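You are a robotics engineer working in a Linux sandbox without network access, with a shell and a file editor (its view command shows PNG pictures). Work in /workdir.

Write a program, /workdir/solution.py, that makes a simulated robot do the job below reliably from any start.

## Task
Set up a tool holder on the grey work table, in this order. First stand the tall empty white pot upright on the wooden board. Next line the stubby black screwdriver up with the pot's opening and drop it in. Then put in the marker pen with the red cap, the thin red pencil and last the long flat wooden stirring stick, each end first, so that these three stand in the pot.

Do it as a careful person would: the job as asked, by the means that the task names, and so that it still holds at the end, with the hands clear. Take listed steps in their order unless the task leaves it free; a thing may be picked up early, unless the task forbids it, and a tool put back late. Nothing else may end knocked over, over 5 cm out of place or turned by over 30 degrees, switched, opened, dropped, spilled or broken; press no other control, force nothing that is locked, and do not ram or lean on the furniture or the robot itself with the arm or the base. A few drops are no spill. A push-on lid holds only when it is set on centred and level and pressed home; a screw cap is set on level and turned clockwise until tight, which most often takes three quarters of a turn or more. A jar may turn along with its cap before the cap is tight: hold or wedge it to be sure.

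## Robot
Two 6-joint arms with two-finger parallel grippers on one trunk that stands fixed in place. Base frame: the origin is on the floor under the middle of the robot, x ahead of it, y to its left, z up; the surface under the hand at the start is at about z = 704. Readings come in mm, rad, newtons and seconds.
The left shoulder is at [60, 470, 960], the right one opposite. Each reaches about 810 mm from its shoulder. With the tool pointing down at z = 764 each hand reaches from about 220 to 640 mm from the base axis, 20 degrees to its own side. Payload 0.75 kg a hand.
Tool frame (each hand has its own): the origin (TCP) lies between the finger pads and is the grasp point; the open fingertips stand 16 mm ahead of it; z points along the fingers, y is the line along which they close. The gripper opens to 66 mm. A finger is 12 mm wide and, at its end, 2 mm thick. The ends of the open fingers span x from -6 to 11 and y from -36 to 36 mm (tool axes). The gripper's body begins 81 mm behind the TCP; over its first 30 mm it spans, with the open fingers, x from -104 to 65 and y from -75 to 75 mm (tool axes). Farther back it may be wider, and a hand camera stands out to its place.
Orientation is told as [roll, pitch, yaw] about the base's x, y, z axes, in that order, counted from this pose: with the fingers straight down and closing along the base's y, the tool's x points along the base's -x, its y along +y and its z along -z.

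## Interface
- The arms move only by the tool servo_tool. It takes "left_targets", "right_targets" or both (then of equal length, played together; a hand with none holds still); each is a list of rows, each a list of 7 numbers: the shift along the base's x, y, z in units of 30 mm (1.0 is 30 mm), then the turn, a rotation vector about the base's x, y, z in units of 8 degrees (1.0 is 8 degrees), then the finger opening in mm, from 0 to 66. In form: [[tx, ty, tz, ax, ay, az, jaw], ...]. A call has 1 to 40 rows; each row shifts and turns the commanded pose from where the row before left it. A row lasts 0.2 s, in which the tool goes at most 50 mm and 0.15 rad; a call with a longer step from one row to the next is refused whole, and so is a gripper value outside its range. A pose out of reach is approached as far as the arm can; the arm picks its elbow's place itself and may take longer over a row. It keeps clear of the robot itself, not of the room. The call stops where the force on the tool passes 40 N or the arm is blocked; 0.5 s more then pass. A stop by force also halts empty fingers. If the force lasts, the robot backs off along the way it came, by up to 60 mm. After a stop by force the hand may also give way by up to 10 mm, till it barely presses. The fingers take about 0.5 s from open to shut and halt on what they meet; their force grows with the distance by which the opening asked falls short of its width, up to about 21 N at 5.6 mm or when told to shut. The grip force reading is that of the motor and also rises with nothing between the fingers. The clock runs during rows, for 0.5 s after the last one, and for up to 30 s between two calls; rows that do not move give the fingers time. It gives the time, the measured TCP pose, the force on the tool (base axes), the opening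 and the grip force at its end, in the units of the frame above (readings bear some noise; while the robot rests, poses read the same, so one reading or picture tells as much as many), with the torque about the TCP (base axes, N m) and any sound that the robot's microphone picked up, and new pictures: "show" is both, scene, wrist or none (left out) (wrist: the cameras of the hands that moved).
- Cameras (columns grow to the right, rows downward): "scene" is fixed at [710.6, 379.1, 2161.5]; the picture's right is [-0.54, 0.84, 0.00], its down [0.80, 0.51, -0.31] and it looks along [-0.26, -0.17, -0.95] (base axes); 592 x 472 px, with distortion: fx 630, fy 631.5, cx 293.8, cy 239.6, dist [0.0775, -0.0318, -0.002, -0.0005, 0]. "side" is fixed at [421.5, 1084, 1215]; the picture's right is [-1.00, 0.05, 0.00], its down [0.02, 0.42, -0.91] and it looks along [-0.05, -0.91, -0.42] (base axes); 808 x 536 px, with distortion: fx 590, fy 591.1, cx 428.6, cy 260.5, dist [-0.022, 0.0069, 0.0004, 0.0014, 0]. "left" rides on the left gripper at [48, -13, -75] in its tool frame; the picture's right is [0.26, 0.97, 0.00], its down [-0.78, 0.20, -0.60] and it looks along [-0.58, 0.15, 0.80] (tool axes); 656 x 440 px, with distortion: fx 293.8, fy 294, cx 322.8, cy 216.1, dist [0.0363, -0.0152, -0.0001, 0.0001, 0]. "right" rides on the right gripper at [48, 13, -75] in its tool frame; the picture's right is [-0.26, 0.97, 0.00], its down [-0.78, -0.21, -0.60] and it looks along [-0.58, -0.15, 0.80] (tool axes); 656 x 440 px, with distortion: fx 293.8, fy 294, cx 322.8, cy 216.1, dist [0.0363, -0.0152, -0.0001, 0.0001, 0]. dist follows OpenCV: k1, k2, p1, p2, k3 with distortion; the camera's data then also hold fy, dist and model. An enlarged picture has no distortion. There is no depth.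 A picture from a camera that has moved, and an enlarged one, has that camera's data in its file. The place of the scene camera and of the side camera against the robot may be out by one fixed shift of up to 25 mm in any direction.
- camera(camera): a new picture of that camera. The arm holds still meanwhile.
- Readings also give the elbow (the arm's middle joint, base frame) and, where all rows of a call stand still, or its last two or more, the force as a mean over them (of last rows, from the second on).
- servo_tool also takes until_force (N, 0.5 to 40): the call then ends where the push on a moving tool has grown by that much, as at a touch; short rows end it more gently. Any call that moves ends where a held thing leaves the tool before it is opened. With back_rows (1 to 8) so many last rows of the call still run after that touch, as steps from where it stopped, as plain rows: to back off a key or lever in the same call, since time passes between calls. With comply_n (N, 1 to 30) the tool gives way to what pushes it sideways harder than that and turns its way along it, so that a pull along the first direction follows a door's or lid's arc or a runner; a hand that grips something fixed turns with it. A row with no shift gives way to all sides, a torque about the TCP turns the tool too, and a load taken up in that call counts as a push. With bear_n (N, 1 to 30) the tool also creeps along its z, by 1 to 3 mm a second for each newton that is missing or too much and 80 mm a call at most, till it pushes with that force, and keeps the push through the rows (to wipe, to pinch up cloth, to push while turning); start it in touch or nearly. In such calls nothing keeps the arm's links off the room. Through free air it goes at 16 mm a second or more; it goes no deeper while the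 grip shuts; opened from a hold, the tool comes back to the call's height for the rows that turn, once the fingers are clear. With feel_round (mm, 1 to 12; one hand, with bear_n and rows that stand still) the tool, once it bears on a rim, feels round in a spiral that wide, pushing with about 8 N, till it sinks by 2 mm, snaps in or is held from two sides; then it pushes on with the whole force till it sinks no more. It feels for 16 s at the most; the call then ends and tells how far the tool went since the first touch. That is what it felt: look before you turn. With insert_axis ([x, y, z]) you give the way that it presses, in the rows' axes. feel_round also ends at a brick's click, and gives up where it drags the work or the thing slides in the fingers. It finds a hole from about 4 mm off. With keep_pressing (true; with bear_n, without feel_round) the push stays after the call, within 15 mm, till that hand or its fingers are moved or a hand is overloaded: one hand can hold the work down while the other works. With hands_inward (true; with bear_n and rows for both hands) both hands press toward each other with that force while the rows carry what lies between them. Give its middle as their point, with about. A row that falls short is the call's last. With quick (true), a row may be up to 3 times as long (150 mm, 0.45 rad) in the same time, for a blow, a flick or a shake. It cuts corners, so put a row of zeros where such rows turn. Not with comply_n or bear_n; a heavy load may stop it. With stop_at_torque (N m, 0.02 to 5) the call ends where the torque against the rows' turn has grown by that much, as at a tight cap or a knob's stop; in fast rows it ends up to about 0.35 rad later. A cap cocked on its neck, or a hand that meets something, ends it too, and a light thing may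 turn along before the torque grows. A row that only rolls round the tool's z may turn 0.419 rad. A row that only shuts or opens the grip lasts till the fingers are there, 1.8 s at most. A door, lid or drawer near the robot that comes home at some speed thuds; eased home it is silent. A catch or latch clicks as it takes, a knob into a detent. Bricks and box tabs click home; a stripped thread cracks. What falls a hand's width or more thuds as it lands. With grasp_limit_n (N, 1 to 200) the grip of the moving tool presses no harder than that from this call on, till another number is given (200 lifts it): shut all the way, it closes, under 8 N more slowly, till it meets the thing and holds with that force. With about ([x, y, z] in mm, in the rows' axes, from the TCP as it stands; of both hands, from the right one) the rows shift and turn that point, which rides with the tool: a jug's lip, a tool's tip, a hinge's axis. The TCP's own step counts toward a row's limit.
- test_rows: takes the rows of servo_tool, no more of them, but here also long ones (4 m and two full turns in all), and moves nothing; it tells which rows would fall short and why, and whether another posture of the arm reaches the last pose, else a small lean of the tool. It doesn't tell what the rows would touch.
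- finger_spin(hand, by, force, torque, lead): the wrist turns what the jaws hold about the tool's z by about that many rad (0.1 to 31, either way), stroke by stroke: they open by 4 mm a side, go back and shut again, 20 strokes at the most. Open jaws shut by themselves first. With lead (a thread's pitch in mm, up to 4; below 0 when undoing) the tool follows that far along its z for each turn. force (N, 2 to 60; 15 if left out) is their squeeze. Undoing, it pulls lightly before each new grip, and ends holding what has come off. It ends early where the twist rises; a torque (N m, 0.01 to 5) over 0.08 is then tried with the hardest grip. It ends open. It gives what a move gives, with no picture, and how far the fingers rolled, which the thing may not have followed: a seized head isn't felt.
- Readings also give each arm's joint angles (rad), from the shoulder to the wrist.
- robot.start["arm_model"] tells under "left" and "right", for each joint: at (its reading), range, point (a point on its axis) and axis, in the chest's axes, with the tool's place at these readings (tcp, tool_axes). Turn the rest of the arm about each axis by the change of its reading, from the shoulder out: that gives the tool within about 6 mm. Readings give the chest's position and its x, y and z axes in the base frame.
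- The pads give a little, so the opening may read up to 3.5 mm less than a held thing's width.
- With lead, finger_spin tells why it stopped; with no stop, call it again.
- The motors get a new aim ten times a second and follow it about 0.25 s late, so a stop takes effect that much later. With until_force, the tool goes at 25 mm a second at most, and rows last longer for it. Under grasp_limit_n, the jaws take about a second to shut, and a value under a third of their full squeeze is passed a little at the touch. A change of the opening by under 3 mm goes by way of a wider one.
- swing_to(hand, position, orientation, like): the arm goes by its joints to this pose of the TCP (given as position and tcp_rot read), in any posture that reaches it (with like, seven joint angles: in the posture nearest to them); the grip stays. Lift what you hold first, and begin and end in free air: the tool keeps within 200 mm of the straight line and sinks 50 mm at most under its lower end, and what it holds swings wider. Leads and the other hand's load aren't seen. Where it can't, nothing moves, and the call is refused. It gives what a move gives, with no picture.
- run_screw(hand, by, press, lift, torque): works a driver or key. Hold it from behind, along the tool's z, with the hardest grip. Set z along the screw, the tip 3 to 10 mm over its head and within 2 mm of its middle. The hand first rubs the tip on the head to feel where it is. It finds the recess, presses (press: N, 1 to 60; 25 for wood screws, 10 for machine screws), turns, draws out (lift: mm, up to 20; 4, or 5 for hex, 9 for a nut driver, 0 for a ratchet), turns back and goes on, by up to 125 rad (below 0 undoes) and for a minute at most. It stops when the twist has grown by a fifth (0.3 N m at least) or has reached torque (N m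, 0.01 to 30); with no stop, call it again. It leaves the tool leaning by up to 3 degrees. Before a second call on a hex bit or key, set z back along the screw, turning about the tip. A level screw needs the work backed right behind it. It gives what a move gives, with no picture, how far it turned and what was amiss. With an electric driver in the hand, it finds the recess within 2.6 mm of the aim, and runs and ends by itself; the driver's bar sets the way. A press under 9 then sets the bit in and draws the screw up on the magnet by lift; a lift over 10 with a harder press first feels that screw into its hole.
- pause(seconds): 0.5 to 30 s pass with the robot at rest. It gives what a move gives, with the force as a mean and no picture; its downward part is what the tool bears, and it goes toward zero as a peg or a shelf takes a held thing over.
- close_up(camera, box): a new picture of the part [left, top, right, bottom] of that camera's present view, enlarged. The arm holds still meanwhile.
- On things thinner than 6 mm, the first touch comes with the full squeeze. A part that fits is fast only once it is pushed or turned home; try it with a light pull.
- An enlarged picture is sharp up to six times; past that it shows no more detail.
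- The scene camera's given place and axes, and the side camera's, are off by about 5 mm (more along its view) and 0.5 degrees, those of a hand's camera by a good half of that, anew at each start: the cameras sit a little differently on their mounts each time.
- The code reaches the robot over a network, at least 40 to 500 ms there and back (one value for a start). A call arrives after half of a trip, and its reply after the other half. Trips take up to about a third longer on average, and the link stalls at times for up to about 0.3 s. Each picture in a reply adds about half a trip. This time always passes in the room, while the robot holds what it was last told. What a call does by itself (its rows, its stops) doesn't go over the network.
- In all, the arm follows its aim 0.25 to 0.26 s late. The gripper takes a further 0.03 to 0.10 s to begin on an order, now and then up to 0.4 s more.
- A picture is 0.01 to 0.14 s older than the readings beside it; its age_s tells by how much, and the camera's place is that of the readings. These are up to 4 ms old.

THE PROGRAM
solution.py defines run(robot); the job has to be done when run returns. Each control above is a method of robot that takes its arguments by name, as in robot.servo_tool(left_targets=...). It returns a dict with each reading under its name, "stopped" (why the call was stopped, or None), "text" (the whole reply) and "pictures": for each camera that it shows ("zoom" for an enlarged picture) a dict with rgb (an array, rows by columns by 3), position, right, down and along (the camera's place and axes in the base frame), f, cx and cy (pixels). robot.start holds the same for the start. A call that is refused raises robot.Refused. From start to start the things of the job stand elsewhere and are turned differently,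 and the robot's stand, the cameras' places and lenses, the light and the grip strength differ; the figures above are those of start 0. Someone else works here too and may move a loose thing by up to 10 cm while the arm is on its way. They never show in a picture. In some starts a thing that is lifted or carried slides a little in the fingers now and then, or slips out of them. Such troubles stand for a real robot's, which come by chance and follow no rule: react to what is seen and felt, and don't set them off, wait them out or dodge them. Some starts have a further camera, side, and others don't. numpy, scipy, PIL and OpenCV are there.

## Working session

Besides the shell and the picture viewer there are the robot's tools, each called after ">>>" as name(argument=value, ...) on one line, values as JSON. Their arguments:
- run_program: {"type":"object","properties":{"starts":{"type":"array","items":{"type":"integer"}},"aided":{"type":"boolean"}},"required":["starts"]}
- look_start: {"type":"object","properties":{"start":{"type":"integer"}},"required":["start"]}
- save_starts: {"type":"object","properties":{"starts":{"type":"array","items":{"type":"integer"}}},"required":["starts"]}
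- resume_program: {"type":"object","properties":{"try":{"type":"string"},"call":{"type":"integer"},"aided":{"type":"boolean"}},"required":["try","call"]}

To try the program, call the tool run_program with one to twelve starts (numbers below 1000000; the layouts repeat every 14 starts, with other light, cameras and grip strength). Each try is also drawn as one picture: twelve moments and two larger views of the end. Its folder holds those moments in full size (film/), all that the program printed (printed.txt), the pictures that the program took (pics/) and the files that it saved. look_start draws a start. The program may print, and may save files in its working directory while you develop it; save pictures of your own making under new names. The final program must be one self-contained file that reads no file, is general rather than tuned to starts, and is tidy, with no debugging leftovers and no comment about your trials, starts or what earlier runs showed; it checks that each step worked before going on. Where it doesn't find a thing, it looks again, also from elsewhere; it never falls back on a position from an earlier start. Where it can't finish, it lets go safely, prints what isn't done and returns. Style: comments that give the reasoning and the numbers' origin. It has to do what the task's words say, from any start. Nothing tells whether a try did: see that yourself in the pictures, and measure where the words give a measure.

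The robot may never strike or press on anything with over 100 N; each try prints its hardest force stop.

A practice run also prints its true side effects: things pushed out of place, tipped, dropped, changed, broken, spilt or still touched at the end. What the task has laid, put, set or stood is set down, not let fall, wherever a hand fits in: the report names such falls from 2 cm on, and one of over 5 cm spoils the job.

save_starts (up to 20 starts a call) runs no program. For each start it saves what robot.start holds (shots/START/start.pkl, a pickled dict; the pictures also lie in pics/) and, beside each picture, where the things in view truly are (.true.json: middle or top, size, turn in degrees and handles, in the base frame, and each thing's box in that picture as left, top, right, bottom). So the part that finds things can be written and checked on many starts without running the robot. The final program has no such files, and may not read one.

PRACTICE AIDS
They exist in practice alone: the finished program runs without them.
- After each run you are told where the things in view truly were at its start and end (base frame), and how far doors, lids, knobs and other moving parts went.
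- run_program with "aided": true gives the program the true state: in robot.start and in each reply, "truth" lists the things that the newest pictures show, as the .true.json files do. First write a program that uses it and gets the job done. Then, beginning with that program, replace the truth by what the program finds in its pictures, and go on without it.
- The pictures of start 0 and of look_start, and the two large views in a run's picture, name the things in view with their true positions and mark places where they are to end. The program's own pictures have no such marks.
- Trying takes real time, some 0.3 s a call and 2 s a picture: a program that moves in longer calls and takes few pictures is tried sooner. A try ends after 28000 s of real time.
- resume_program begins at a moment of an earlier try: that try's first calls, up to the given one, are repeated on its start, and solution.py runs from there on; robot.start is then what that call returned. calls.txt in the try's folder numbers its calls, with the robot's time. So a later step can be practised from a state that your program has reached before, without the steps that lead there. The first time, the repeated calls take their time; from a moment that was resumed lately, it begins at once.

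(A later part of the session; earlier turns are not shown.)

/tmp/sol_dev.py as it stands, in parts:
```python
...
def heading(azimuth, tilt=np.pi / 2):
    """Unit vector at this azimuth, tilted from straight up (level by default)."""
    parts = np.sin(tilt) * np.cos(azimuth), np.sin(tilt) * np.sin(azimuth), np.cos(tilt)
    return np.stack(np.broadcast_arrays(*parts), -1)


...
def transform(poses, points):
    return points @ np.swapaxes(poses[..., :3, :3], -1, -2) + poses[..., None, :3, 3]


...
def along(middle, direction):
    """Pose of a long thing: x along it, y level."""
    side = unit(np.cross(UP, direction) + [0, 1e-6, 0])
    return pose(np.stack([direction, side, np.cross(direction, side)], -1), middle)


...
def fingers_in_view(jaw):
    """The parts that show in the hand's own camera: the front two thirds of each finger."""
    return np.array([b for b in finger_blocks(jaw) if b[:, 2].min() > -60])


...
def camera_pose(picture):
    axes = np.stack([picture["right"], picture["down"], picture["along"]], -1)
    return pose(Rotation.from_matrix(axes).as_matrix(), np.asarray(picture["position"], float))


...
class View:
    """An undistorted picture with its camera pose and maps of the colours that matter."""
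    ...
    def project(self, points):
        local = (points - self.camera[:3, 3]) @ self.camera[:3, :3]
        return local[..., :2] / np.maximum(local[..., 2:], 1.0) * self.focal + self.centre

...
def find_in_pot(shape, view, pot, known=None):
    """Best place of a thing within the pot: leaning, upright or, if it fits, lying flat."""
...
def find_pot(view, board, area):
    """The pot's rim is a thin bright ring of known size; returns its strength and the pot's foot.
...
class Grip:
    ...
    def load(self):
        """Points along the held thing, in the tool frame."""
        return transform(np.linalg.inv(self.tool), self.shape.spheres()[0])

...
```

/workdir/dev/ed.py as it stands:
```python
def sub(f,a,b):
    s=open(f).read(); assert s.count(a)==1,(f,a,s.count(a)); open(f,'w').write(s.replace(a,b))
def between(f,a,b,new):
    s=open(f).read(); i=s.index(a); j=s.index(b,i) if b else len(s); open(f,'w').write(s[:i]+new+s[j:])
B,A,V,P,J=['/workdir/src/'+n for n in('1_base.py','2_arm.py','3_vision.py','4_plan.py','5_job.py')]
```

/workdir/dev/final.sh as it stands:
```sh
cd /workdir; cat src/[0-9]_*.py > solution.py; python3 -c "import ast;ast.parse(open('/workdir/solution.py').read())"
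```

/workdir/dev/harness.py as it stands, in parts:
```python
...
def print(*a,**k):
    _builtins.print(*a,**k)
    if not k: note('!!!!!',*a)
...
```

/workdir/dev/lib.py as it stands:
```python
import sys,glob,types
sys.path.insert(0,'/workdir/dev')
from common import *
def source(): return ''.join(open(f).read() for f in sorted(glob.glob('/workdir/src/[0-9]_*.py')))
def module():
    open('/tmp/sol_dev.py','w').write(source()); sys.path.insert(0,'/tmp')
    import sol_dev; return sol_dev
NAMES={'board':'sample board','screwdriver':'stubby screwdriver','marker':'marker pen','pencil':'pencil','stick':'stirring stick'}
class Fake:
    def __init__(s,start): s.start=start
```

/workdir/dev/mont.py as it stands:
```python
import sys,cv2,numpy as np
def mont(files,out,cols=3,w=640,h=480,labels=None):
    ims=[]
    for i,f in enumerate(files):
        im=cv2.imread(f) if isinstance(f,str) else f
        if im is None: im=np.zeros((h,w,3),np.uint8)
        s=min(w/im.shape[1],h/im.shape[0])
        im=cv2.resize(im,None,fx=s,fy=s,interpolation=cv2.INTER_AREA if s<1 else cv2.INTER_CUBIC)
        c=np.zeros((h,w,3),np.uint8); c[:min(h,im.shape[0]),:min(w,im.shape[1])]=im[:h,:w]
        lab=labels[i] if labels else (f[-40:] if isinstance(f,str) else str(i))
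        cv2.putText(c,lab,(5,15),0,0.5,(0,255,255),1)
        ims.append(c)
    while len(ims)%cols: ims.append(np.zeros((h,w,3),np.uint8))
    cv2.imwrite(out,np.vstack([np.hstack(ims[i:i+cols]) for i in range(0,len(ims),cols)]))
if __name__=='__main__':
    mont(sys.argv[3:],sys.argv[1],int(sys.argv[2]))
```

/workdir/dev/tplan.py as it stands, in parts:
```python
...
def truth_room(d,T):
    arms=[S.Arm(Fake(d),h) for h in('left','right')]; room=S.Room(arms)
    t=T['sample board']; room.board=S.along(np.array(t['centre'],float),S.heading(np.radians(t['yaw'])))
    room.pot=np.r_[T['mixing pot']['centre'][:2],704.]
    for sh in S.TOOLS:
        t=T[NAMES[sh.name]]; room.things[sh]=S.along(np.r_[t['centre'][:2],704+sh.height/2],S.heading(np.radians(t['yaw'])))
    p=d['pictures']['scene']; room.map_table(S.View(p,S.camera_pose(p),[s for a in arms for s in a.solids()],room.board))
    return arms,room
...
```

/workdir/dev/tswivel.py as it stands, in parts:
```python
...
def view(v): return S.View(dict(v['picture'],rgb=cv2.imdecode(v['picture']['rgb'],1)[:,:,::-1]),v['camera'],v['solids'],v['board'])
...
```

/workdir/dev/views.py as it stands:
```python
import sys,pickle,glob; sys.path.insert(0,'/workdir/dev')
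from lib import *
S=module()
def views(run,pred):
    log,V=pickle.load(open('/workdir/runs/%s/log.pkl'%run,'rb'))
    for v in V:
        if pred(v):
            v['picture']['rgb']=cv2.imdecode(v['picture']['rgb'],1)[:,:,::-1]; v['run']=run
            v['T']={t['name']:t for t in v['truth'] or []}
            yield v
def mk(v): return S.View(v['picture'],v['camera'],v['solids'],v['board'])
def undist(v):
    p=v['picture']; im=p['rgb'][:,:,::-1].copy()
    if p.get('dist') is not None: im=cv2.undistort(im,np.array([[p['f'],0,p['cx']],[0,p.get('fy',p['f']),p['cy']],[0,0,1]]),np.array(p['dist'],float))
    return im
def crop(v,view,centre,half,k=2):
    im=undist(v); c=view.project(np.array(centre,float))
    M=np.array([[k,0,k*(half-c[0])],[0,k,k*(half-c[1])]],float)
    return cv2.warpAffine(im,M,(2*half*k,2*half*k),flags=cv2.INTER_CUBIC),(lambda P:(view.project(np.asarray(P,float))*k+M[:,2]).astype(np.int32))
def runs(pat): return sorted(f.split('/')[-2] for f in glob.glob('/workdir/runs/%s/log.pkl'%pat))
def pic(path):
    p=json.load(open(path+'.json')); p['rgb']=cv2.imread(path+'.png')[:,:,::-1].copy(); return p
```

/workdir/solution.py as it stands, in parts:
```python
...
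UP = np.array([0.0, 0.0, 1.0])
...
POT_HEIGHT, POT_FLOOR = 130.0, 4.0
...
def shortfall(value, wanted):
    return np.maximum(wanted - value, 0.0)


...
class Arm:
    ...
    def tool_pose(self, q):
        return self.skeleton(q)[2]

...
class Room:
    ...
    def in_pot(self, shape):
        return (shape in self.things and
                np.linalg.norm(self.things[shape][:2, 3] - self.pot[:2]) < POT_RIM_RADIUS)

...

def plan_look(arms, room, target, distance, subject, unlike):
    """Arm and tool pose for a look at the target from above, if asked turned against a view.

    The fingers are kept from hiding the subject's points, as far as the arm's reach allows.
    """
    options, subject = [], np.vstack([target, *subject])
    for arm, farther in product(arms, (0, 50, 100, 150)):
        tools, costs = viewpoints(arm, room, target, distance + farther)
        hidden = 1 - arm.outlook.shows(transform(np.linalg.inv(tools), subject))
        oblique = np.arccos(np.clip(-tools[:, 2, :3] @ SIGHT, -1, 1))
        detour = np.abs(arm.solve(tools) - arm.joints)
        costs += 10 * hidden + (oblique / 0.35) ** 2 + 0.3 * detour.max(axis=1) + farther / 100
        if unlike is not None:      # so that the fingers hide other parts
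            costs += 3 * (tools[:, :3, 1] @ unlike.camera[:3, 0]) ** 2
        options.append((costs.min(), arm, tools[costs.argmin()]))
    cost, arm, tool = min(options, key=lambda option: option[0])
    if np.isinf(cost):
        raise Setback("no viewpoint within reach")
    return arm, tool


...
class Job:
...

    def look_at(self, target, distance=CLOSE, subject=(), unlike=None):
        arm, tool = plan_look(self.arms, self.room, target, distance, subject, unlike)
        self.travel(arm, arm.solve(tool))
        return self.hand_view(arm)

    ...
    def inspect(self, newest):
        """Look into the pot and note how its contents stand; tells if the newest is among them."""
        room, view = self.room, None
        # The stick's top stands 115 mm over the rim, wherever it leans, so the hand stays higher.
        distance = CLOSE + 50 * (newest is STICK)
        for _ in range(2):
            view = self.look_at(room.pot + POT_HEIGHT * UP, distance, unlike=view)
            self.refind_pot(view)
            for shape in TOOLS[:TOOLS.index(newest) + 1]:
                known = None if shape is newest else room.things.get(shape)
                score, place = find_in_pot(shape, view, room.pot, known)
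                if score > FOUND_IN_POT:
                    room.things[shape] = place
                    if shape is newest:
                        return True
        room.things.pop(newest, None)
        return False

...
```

View /tmp/v.png

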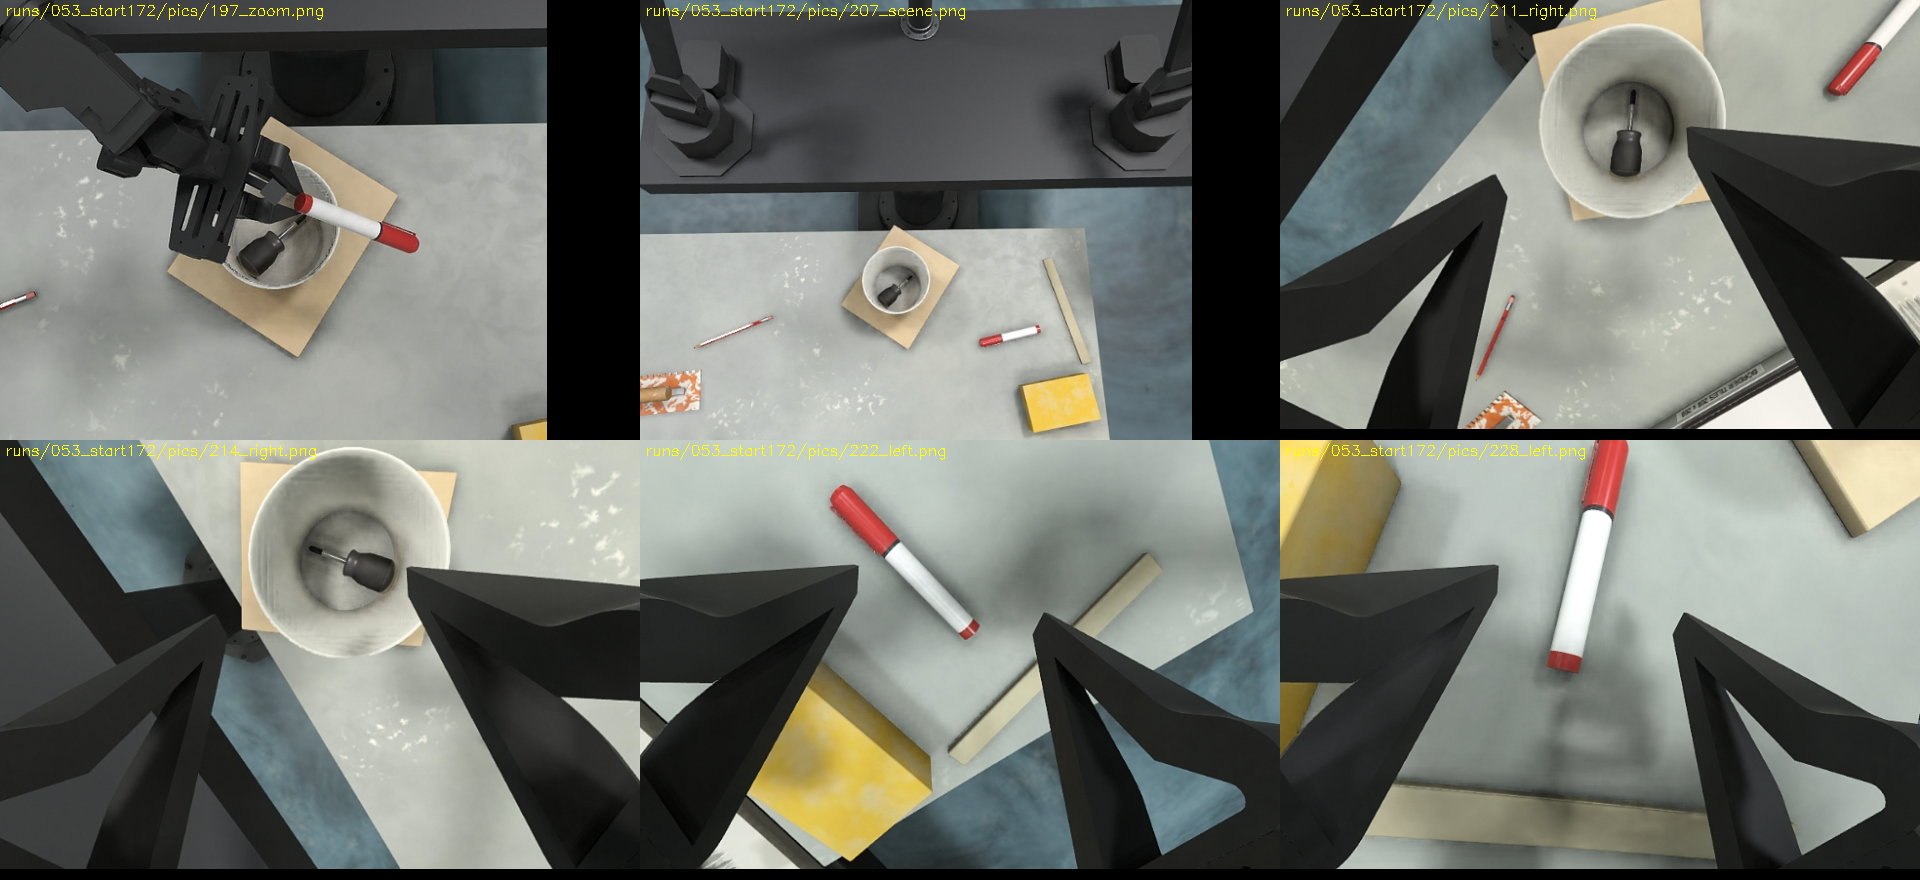

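```bash
cd /workdir; cat > /tmp/v3.py <<'EOF'
import sys,json; sys.path.insert(0,'/workdir/dev')
from lib import *
S=module()
board=S.along(np.array([381.,-52,710]),S.heading(np.radians(147))); pot=np.array([389.,-59,716])
def get(n):
    f='runs/053_start172/pics/'+n; p=json.load(open(f+'.json')); p['rgb']=cv2.imread(f+'.png')[:,:,::-1]
    cam=S.camera_pose(p); mount=S.camera_pose(dict(position=[48,13,-75],right=[-.26,.97,0],down=[-.78,-.21,-.6],along=[-.58,-.15,.8]))
    v=S.View(p,cam,S.transform(cam@np.linalg.inv(mount),S.fingers_in_view(66)) if 'right' in n else (),board)
    st,pp=S.find_pot(v,board,pot[:2]+[[-45],[45]])
    return p,v,pp,st
if __name__=='__main__':
  ims=[];labs=[]
  for n in ('279_right','283_right','291_right','294_right','295_zoom','247_zoom'):
    p,v,pp,st=get(n); sc,P=S.find_in_pot(S.MARKER,v,pp)
    print(n,st,pp,v.camera[:3,3]-pp,round(sc,2),(P[:3,3]-pp).round(),P[:3,0].round(2))
    c=v.project(pp+[0,0,110]); ims.append(cv2.getRectSubPix(p['rgb'][:,:,::-1].copy(),(260,260),tuple(map(float,c)))); labs.append(n)
  mont(ims,'/tmp/v.png',3,480,480,labs)
EOF
python3 /tmp/v3.py; cat dev/tinpot.py
```

```text
279_right 0.94534624 [390. -52. 716.] [ -6.   -4.8 352.1] 0.44 [-12. -39.  71.] [-0.18  0.28 -0.94]
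283_right 0.85841507 [389. -52. 716.] [ -2.7  -1.3 340.5] 0.47 [  2. -36.  66.] [-0.51  0.11 -0.85]
291_right 0.9224077 [390. -52. 716.] [ -4.7  -5.4 351.6] 0.43 [-12. -39.  71.] [-0.19  0.28 -0.94]
294_right 0.8665964 [389. -52. 716.] [ -2.   -1.1 339.6] 0.43 [ -0. -38.  67.] [-0.5   0.12 -0.86]
295_zoom 0.78267276 [390. -78. 716.] [ 155.    33.3 1130. ] 0.8 [ -7. -19.  72.] [ 0.  0. -1.]
247_zoom 0.5078537 [390. -78. 716.] [ 155.    33.3 1130. ] 0.5 [-52. -17.  72.] [ 0.05 -0.07 -1.  ]
import sys,time; sys.path.insert(0,'/workdir/dev')
from views import *
ims=[];L=[]
for r in sum([runs(p) for p in sys.argv[1:]],[]):
    known=None
    for v in views(r,lambda v:'inspect' in v['stack']):
        if 'mixing pot' not in v['T']: continue
        view=mk(v); c=np.array(v['T']['mixing pot']['centre'],float); t0=time.time()
        s,pot=S.find_pot(view,v['board'],c[:2]+np.array([[-20],[20]])); off=np.r_[pot[:2]-c[:2],0]
        im,pr=crop(v,view,c+[0,0,50],110); out=''
        for sh in S.TOOLS:
            sc,P=S.find_in_pot(sh,view,pot,None if known is None else S.shifted(known,pot)); t=v['T'].get(NAMES[sh.name]); there=t is not None and np.hypot(*(t['centre']-c)[:2])<70
            if sh is S.SCREWDRIVER: known=S.shifted(P,-pot)
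            if there:
                e=P[:3,3]-off-t['centre']; dy=(np.degrees(np.arctan2(P[1,0],P[0,0]))-t['yaw']+180)%360-180
                if sh is S.STICK: dy=(dy+90)%180-90
                out+=' | %.2f %3.0f %3.0f %3.0f y%4.0f'%(sc,*e,dy)
                a,b=pr(S.transform(P,np.array([[-.5,0,0],[.5,0,0]])*sh.length)); cv2.arrowedLine(im,tuple(map(int,a)),tuple(map(int,b)),(0,255,0),1,cv2.LINE_AA)
            else: out+=' | (%5.2f)               '%sc
        print(r[:11].ljust(11),v['call'],out,'%.1fs'%(time.time()-t0)); ims.append(im); L.append(r+' #%d'%v['call'])
mont(ims,'/tmp/m.png',4,330,330,L)
```

View /tmp/v.png

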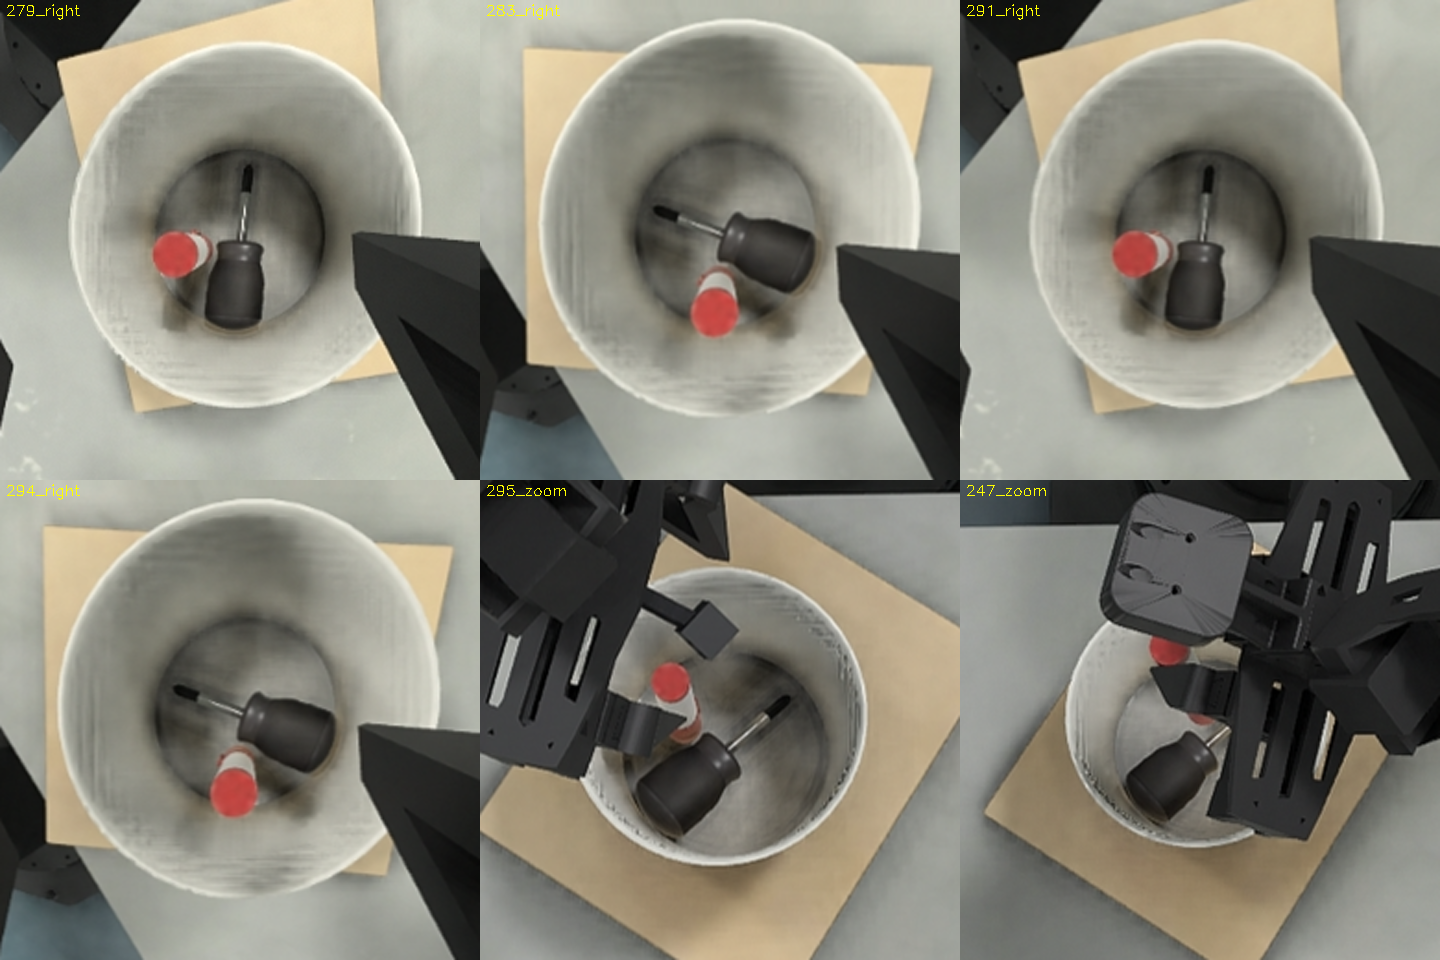

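```bash
cd /workdir; cat > /tmp/e.py <<'EOF'
import sys; sys.path.insert(0,'/workdir/dev')
from ed import *
sub(P,'''        if unlike is not None:      # so that the fingers hide other parts
            costs += 3 * (tools[:, :3, 1] @ unlike.camera[:3, 0]) ** 2
''','''        if unlike is not None:
            # Turned, the fingers hide other parts. From 70 mm aside, what was seen end on shows
            # its length, and all of the pot's floor is still in sight.
            aside = np.linalg.norm((tools @ arm.camera_mount - unlike.camera)[:, :2, 3], axis=1)
            costs += 3 * (tools[:, :3, 1] @ unlike.camera[:3, 0]) ** 2 + shortfall(aside, 70) / 15
''')
sub(P,'''from above, if asked turned against a view.''','''from above, if asked unlike an earlier view.''')
EOF
python3 /tmp/e.py && sh dev/final.sh && python3 dev/lint.py; awk 'length>100' solution.py
cat > /tmp/t2.py <<'EOF'
import sys; sys.path.insert(0,'/workdir/dev')
from tplan import *
from types import SimpleNamespace as N
for s in range(14):
    d,T=load(s); arms,room=truth_room(d,T); room.pot=room.board[:3,3]+[0,0,6]; out=[]
    for dist in (230,280):
        v=None
        for k in range(2):
            a,t=S.plan_look(arms,room,room.pot+130*S.UP,dist,(),v); v=N(camera=t@a.camera_mount); out.append(a.side[0]+str((v.camera[:3,3]-room.pot).round().astype(int)))
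    print(s,*out)
EOF
cat > /tmp/t3.py <<'EOF'
import sys,time,pickle; sys.path.insert(0,'/workdir/dev'); time.sleep(3)
from tswivel import *
t0=time.time(); R={(n,k):[] for n in by for k in(0,1)}
for f in sorted(sum((glob.glob('runs/%s_*/log.pkl'%r) for r in '030 031 037 042 045 049 050 051'.split()),[]))[::-1]:
    if time.time()-t0>75: break
    for v in pickle.load(open(f,'rb'))[1]:
        if 'inspect' not in v['stack'] or not v['truth'] or np.hypot(*(v['camera'][:2,3]-v['pot'][:2]))<55: continue
        T={t['name']:t for t in v['truth']}; w=view(v); s,pot=S.find_pot(w,v['board'],v['pot'][:2]+[[-30],[30]])
        for sh in S.TOOLS:
            t=T.get(NAMES[sh.name]); there=t is not None and np.hypot(*(t['centre'][:2]-pot[:2]))<70
            R[sh.name,int(there)].append(round(float(S.find_in_pot(sh,w,pot)[0]),2))
            if not there: break
for k,v in R.items(): print(k,sorted(v))
EOF
export OMP_NUM_THREADS=1 OPENBLAS_NUM_THREADS=1; timeout 110 python3 /tmp/t3.py > /tmp/t3.txt 2>&1 & timeout 100 python3 /tmp/t2.py; wait; cat /tmp/t3.txt; grep -A3 close_up runs/053_start172/calls.txt | sed -n 16,20p
cd runs; python3 ../dev/mont.py /tmp/v.png 3 053_start162/pics/{139_zoom,217_zoom,247_left,254_right,452_zoom}.png 053_start168/pics/306_zoom.png
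```

```text
unused global run
unused function run
0 l[  0   1 360] l[-77 -21 346] l[  0   1 410] r[-84 -48 393]
1 l[  1   1 360] l[-67  39 346] l[  0   1 410] l[-92  25 393]
2 l[  1   0 360] l[-55  55 346] l[  1   0 410] l[-67  67 393]
3 r[  0  -1 360] r[-75 -20 346] r[  0  -1 410] r[-92 -25 393]
4 r[  1  -1 360] r[-67 -39 346] r[  1  -1 410] r[-82 -47 393]
5 l[  0   1 360] l[-75  20 346] l[  0   1 410] l[-92  25 393]
6 r[  1   0 360] r[-39 -67 346] r[  1   0 410] r[-67 -67 393]
7 l[  1   0 360] l[-55  55 346] l[  1   0 410] l[-47  82 393]
8 l[-11  39 356] r[-69 -40 346] l[-13  48 406] r[-84 -48 393]
9 r[  0  -1 360] l[-77  21 346] r[  0  -1 410] l[-84  48 393]
10 r[  1   0 360] r[-39 -67 346] r[  1   0 410] r[-67 -67 393]
11 r[  1  -1 360] r[-67 -39 346] r[  0  -1 410] r[-92 -25 393]
12 r[  0  -1 360] r[-75 -20 346] r[  0  -1 410] r[-92 -25 393]
13 l[  1   1 360] l[-67  39 346] l[  0   1 410] l[-92  25 393]
('screwdriver', 0) [0.35, 0.38]
('screwdriver', 1) [0.9]
('marker', 0) []
('marker', 1) [0.7]
('pencil', 0) []
('pencil', 1) [0.46]
('stick', 0) []
('stick', 1) [0.97]
171 192.6 s close_up
172 193.8 s swing_to
173 194.5 s swing_to
174 196.9 s servo_tool
--
```

View /tmp/v.png

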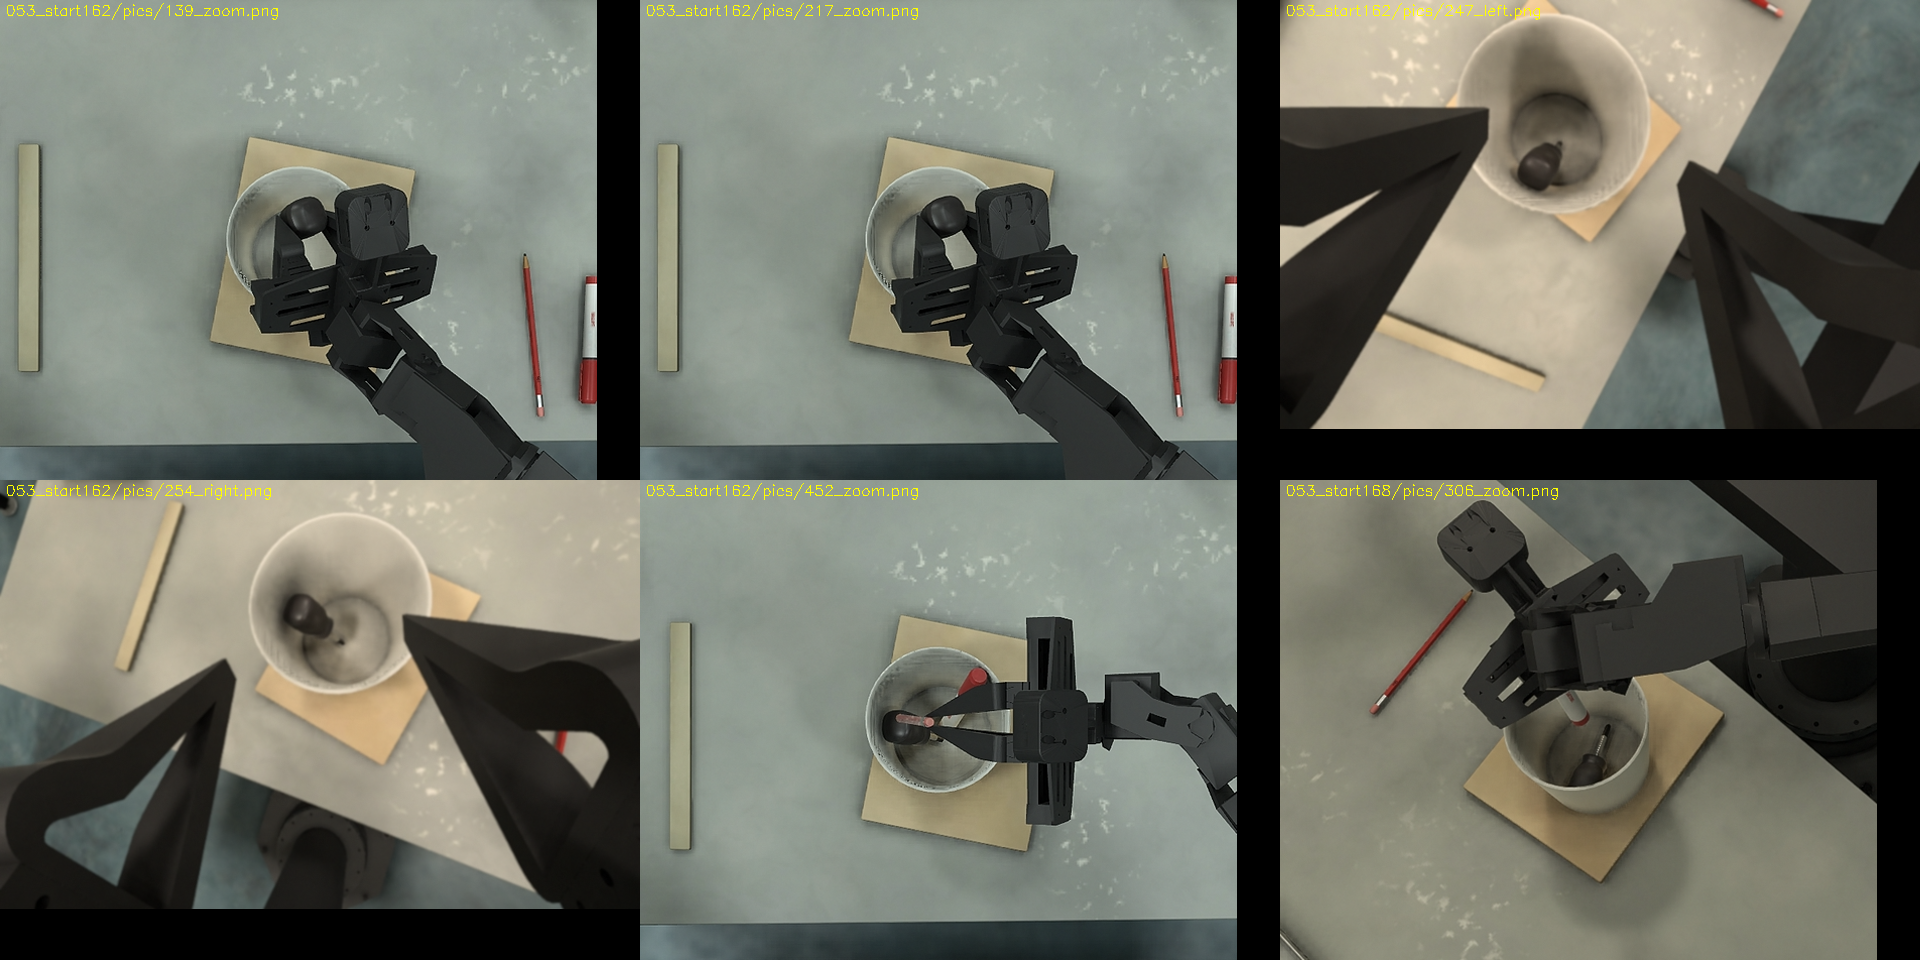

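```bash
cd /workdir; cp bak/src_053/*.py src/; cat > /tmp/e.py <<'EOF'
import sys; sys.path.insert(0,'/workdir/dev')
from ed import *
sub(P,'def plan_look(arms, room, target, distance, subject, unlike):','def plan_look(arms, room, target, distance, subject, unlike, aside):')
sub(P,'''        if unlike is not None:      # so that the fingers hide other parts
            costs += 3 * (tools[:, :3, 1] @ unlike.camera[:3, 0]) ** 2
''','''        if unlike is not None:      # turned so that the fingers hide other parts, and so far aside
            gap = np.linalg.norm((tools @ arm.camera_mount - unlike.camera)[:, :2, 3], axis=1)
            costs += 3 * (tools[:, :3, 1] @ unlike.camera[:3, 0]) ** 2 + shortfall(gap, aside) / 15
''')
sub(P,'''from above, if asked turned against a view.''','''from above, if asked unlike another view.''')
sub(J,'subject=(), unlike=None):','subject=(), unlike=None, aside=0):')
sub(J,'distance, subject, unlike)','distance, subject, unlike, aside)')
sub(J,'''        for _ in range(2):
            view = self.look_at(room.pot + POT_HEIGHT * UP, distance, unlike=view)
''','''        # Unless it has shown on the table, a last look is taken from 70 mm aside. From there a
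        # thing that was seen end on shows its length, and all of the pot's floor is still in sight.
        on_table = newest in room.things and not room.in_pot(newest)
        for aside in (0, 0) if on_table else (0, 0, 70):
            view = self.look_at(room.pot + POT_HEIGHT * UP, distance, unlike=view, aside=aside)
''')
EOF
python3 /tmp/e.py && sh dev/final.sh && python3 dev/lint.py; awk 'length>100' solution.py
cat > /tmp/t2.py <<'EOF'
import sys; sys.path.insert(0,'/workdir/dev')
from tplan import *
from types import SimpleNamespace as N
S.find_in_pot=lambda *a:(0,None)
for s in (0,4,8):
    d,T=load(s); arms,room=truth_room(d,T); room.pot=room.board[:3,3]+[0,0,6]
    f=Fake(d); f.Refused=KeyError; j=S.Job(f); j.arms,j.room=arms,room; out=[]; st={}
    j.travel=lambda arm,goal:st.update(t=arm.tool_pose(goal)); j.refind_pot=lambda v:out.append(str((v.camera[:3,3]-room.pot).round().astype(int)))
    j.hand_view=lambda arm:N(camera=st['t']@arm.camera_mount)
    for sh in (S.MARKER,S.MARKER,S.STICK,S.STICK): out.append(j.inspect(sh))
    print(s,*out)
EOF
python3 /tmp/t2.py; mkdir -p bak/src_054; cp src/*.py bak/src_054/; cp solution.py bak/final_054.py; diff bak/final_053.py solution.py
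```

```text
unused global run
unused function run
0 [  0   1 360] [-39 -11 356] False [  0   1 360] [-39 -11 356] [ 11  39 356] False [  0   1 410] [-43 -25 406] False [  0   1 410] [-43 -25 406] [-13  48 406] False
4 [  1  -1 360] [ -1   0 360] False [  1  -1 360] [ -1   0 360] [ 20 -75 346] False [  1  -1 410] [ -1   0 410] False [  1  -1 410] [ -1   0 410] [ 25 -93 393] False
8 [-11  39 356] [-69 -40 346] False [-11  39 356] [-69 -40 346] [-11  39 356] False [-13  48 406] [-84 -48 393] False [-13  48 406] [-84 -48 393] [-13  48 406] False
932,933c932,933
< def plan_look(arms, room, target, distance, subject, unlike):
<     """Arm and tool pose for a look at the target from above, if asked turned against a view.
---
> def plan_look(arms, room, target, distance, subject, unlike, aside):
>     """Arm and tool pose for a look at the target from above, if asked unlike another view.
944,945c944,946
<         if unlike is not None:      # so that the fingers hide other parts
<             costs += 3 * (tools[:, :3, 1] @ unlike.camera[:3, 0]) ** 2
---
>         if unlike is not None:      # turned so that the fingers hide other parts, and so far aside
>             gap = np.linalg.norm((tools @ arm.camera_mount - unlike.camera)[:, :2, 3], axis=1)
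>             costs += 3 * (tools[:, :3, 1] @ unlike.camera[:3, 0]) ** 2 + shortfall(gap, aside) / 15
1300,1301c1301,1302
<     def look_at(self, target, distance=CLOSE, subject=(), unlike=None):
<         arm, tool = plan_look(self.arms, self.room, target, distance, subject, unlike)
---
>     def look_at(self, target, distance=CLOSE, subject=(), unlike=None, aside=0):
>         arm, tool = plan_look(self.arms, self.room, target, distance, subject, unlike, aside)
1623,1624c1624,1628
<         for _ in range(2):
<             view = self.look_at(room.pot + POT_HEIGHT * UP, distance, unlike=view)
---
>         # Unless it has shown on the table, a last look is taken from 70 mm aside. From there a
>         # thing that was seen end on shows its length, and all of the pot's floor is still in sight.
>         on_table = newest in room.things and not room.in_pot(newest)
>         for aside in (0, 0) if on_table else (0, 0, 70):
>             view = self.look_at(room.pot + POT_HEIGHT * UP, distance, unlike=view, aside=aside)
```

```bash
cd /workdir && cmp solution.py bak/final_054.py && echo same && python3 -m py_compile solution.py && diff bak/final_053.py solution.py
```

```text
same
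932,933c932,933
< def plan_look(arms, room, target, distance, subject, unlike):
<     """Arm and tool pose for a look at the target from above, if asked turned against a view.
---
> def plan_look(arms, room, target, distance, subject, unlike, aside):
>     """Arm and tool pose for a look at the target from above, if asked unlike another view.
944,945c944,946
<         if unlike is not None:      # so that the fingers hide other parts
<             costs += 3 * (tools[:, :3, 1] @ unlike.camera[:3, 0]) ** 2
---
>         if unlike is not None:      # turned so that the fingers hide other parts, and so far aside
>             gap = np.linalg.norm((tools @ arm.camera_mount - unlike.camera)[:, :2, 3], axis=1)
>             costs += 3 * (tools[:, :3, 1] @ unlike.camera[:3, 0]) ** 2 + shortfall(gap, aside) / 15
1300,1301c1301,1302
<     def look_at(self, target, distance=CLOSE, subject=(), unlike=None):
<         arm, tool = plan_look(self.arms, self.room, target, distance, subject, unlike)
---
>     def look_at(self, target, distance=CLOSE, subject=(), unlike=None, aside=0):
>         arm, tool = plan_look(self.arms, self.room, target, distance, subject, unlike, aside)
1623,1624c1624,1628
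<         for _ in range(2):
<             view = self.look_at(room.pot + POT_HEIGHT * UP, distance, unlike=view)
---
>         # Unless it has shown on the table, a last look is taken from 70 mm aside. From there a
>         # thing that was seen end on shows its length, and all of the pot's floor is still in sight.
>         on_table = newest in room.things and not room.in_pot(newest)
>         for aside in (0, 0) if on_table else (0, 0, 70):
>             view = self.look_at(room.pot + POT_HEIGHT * UP, distance, unlike=view, aside=aside)
```

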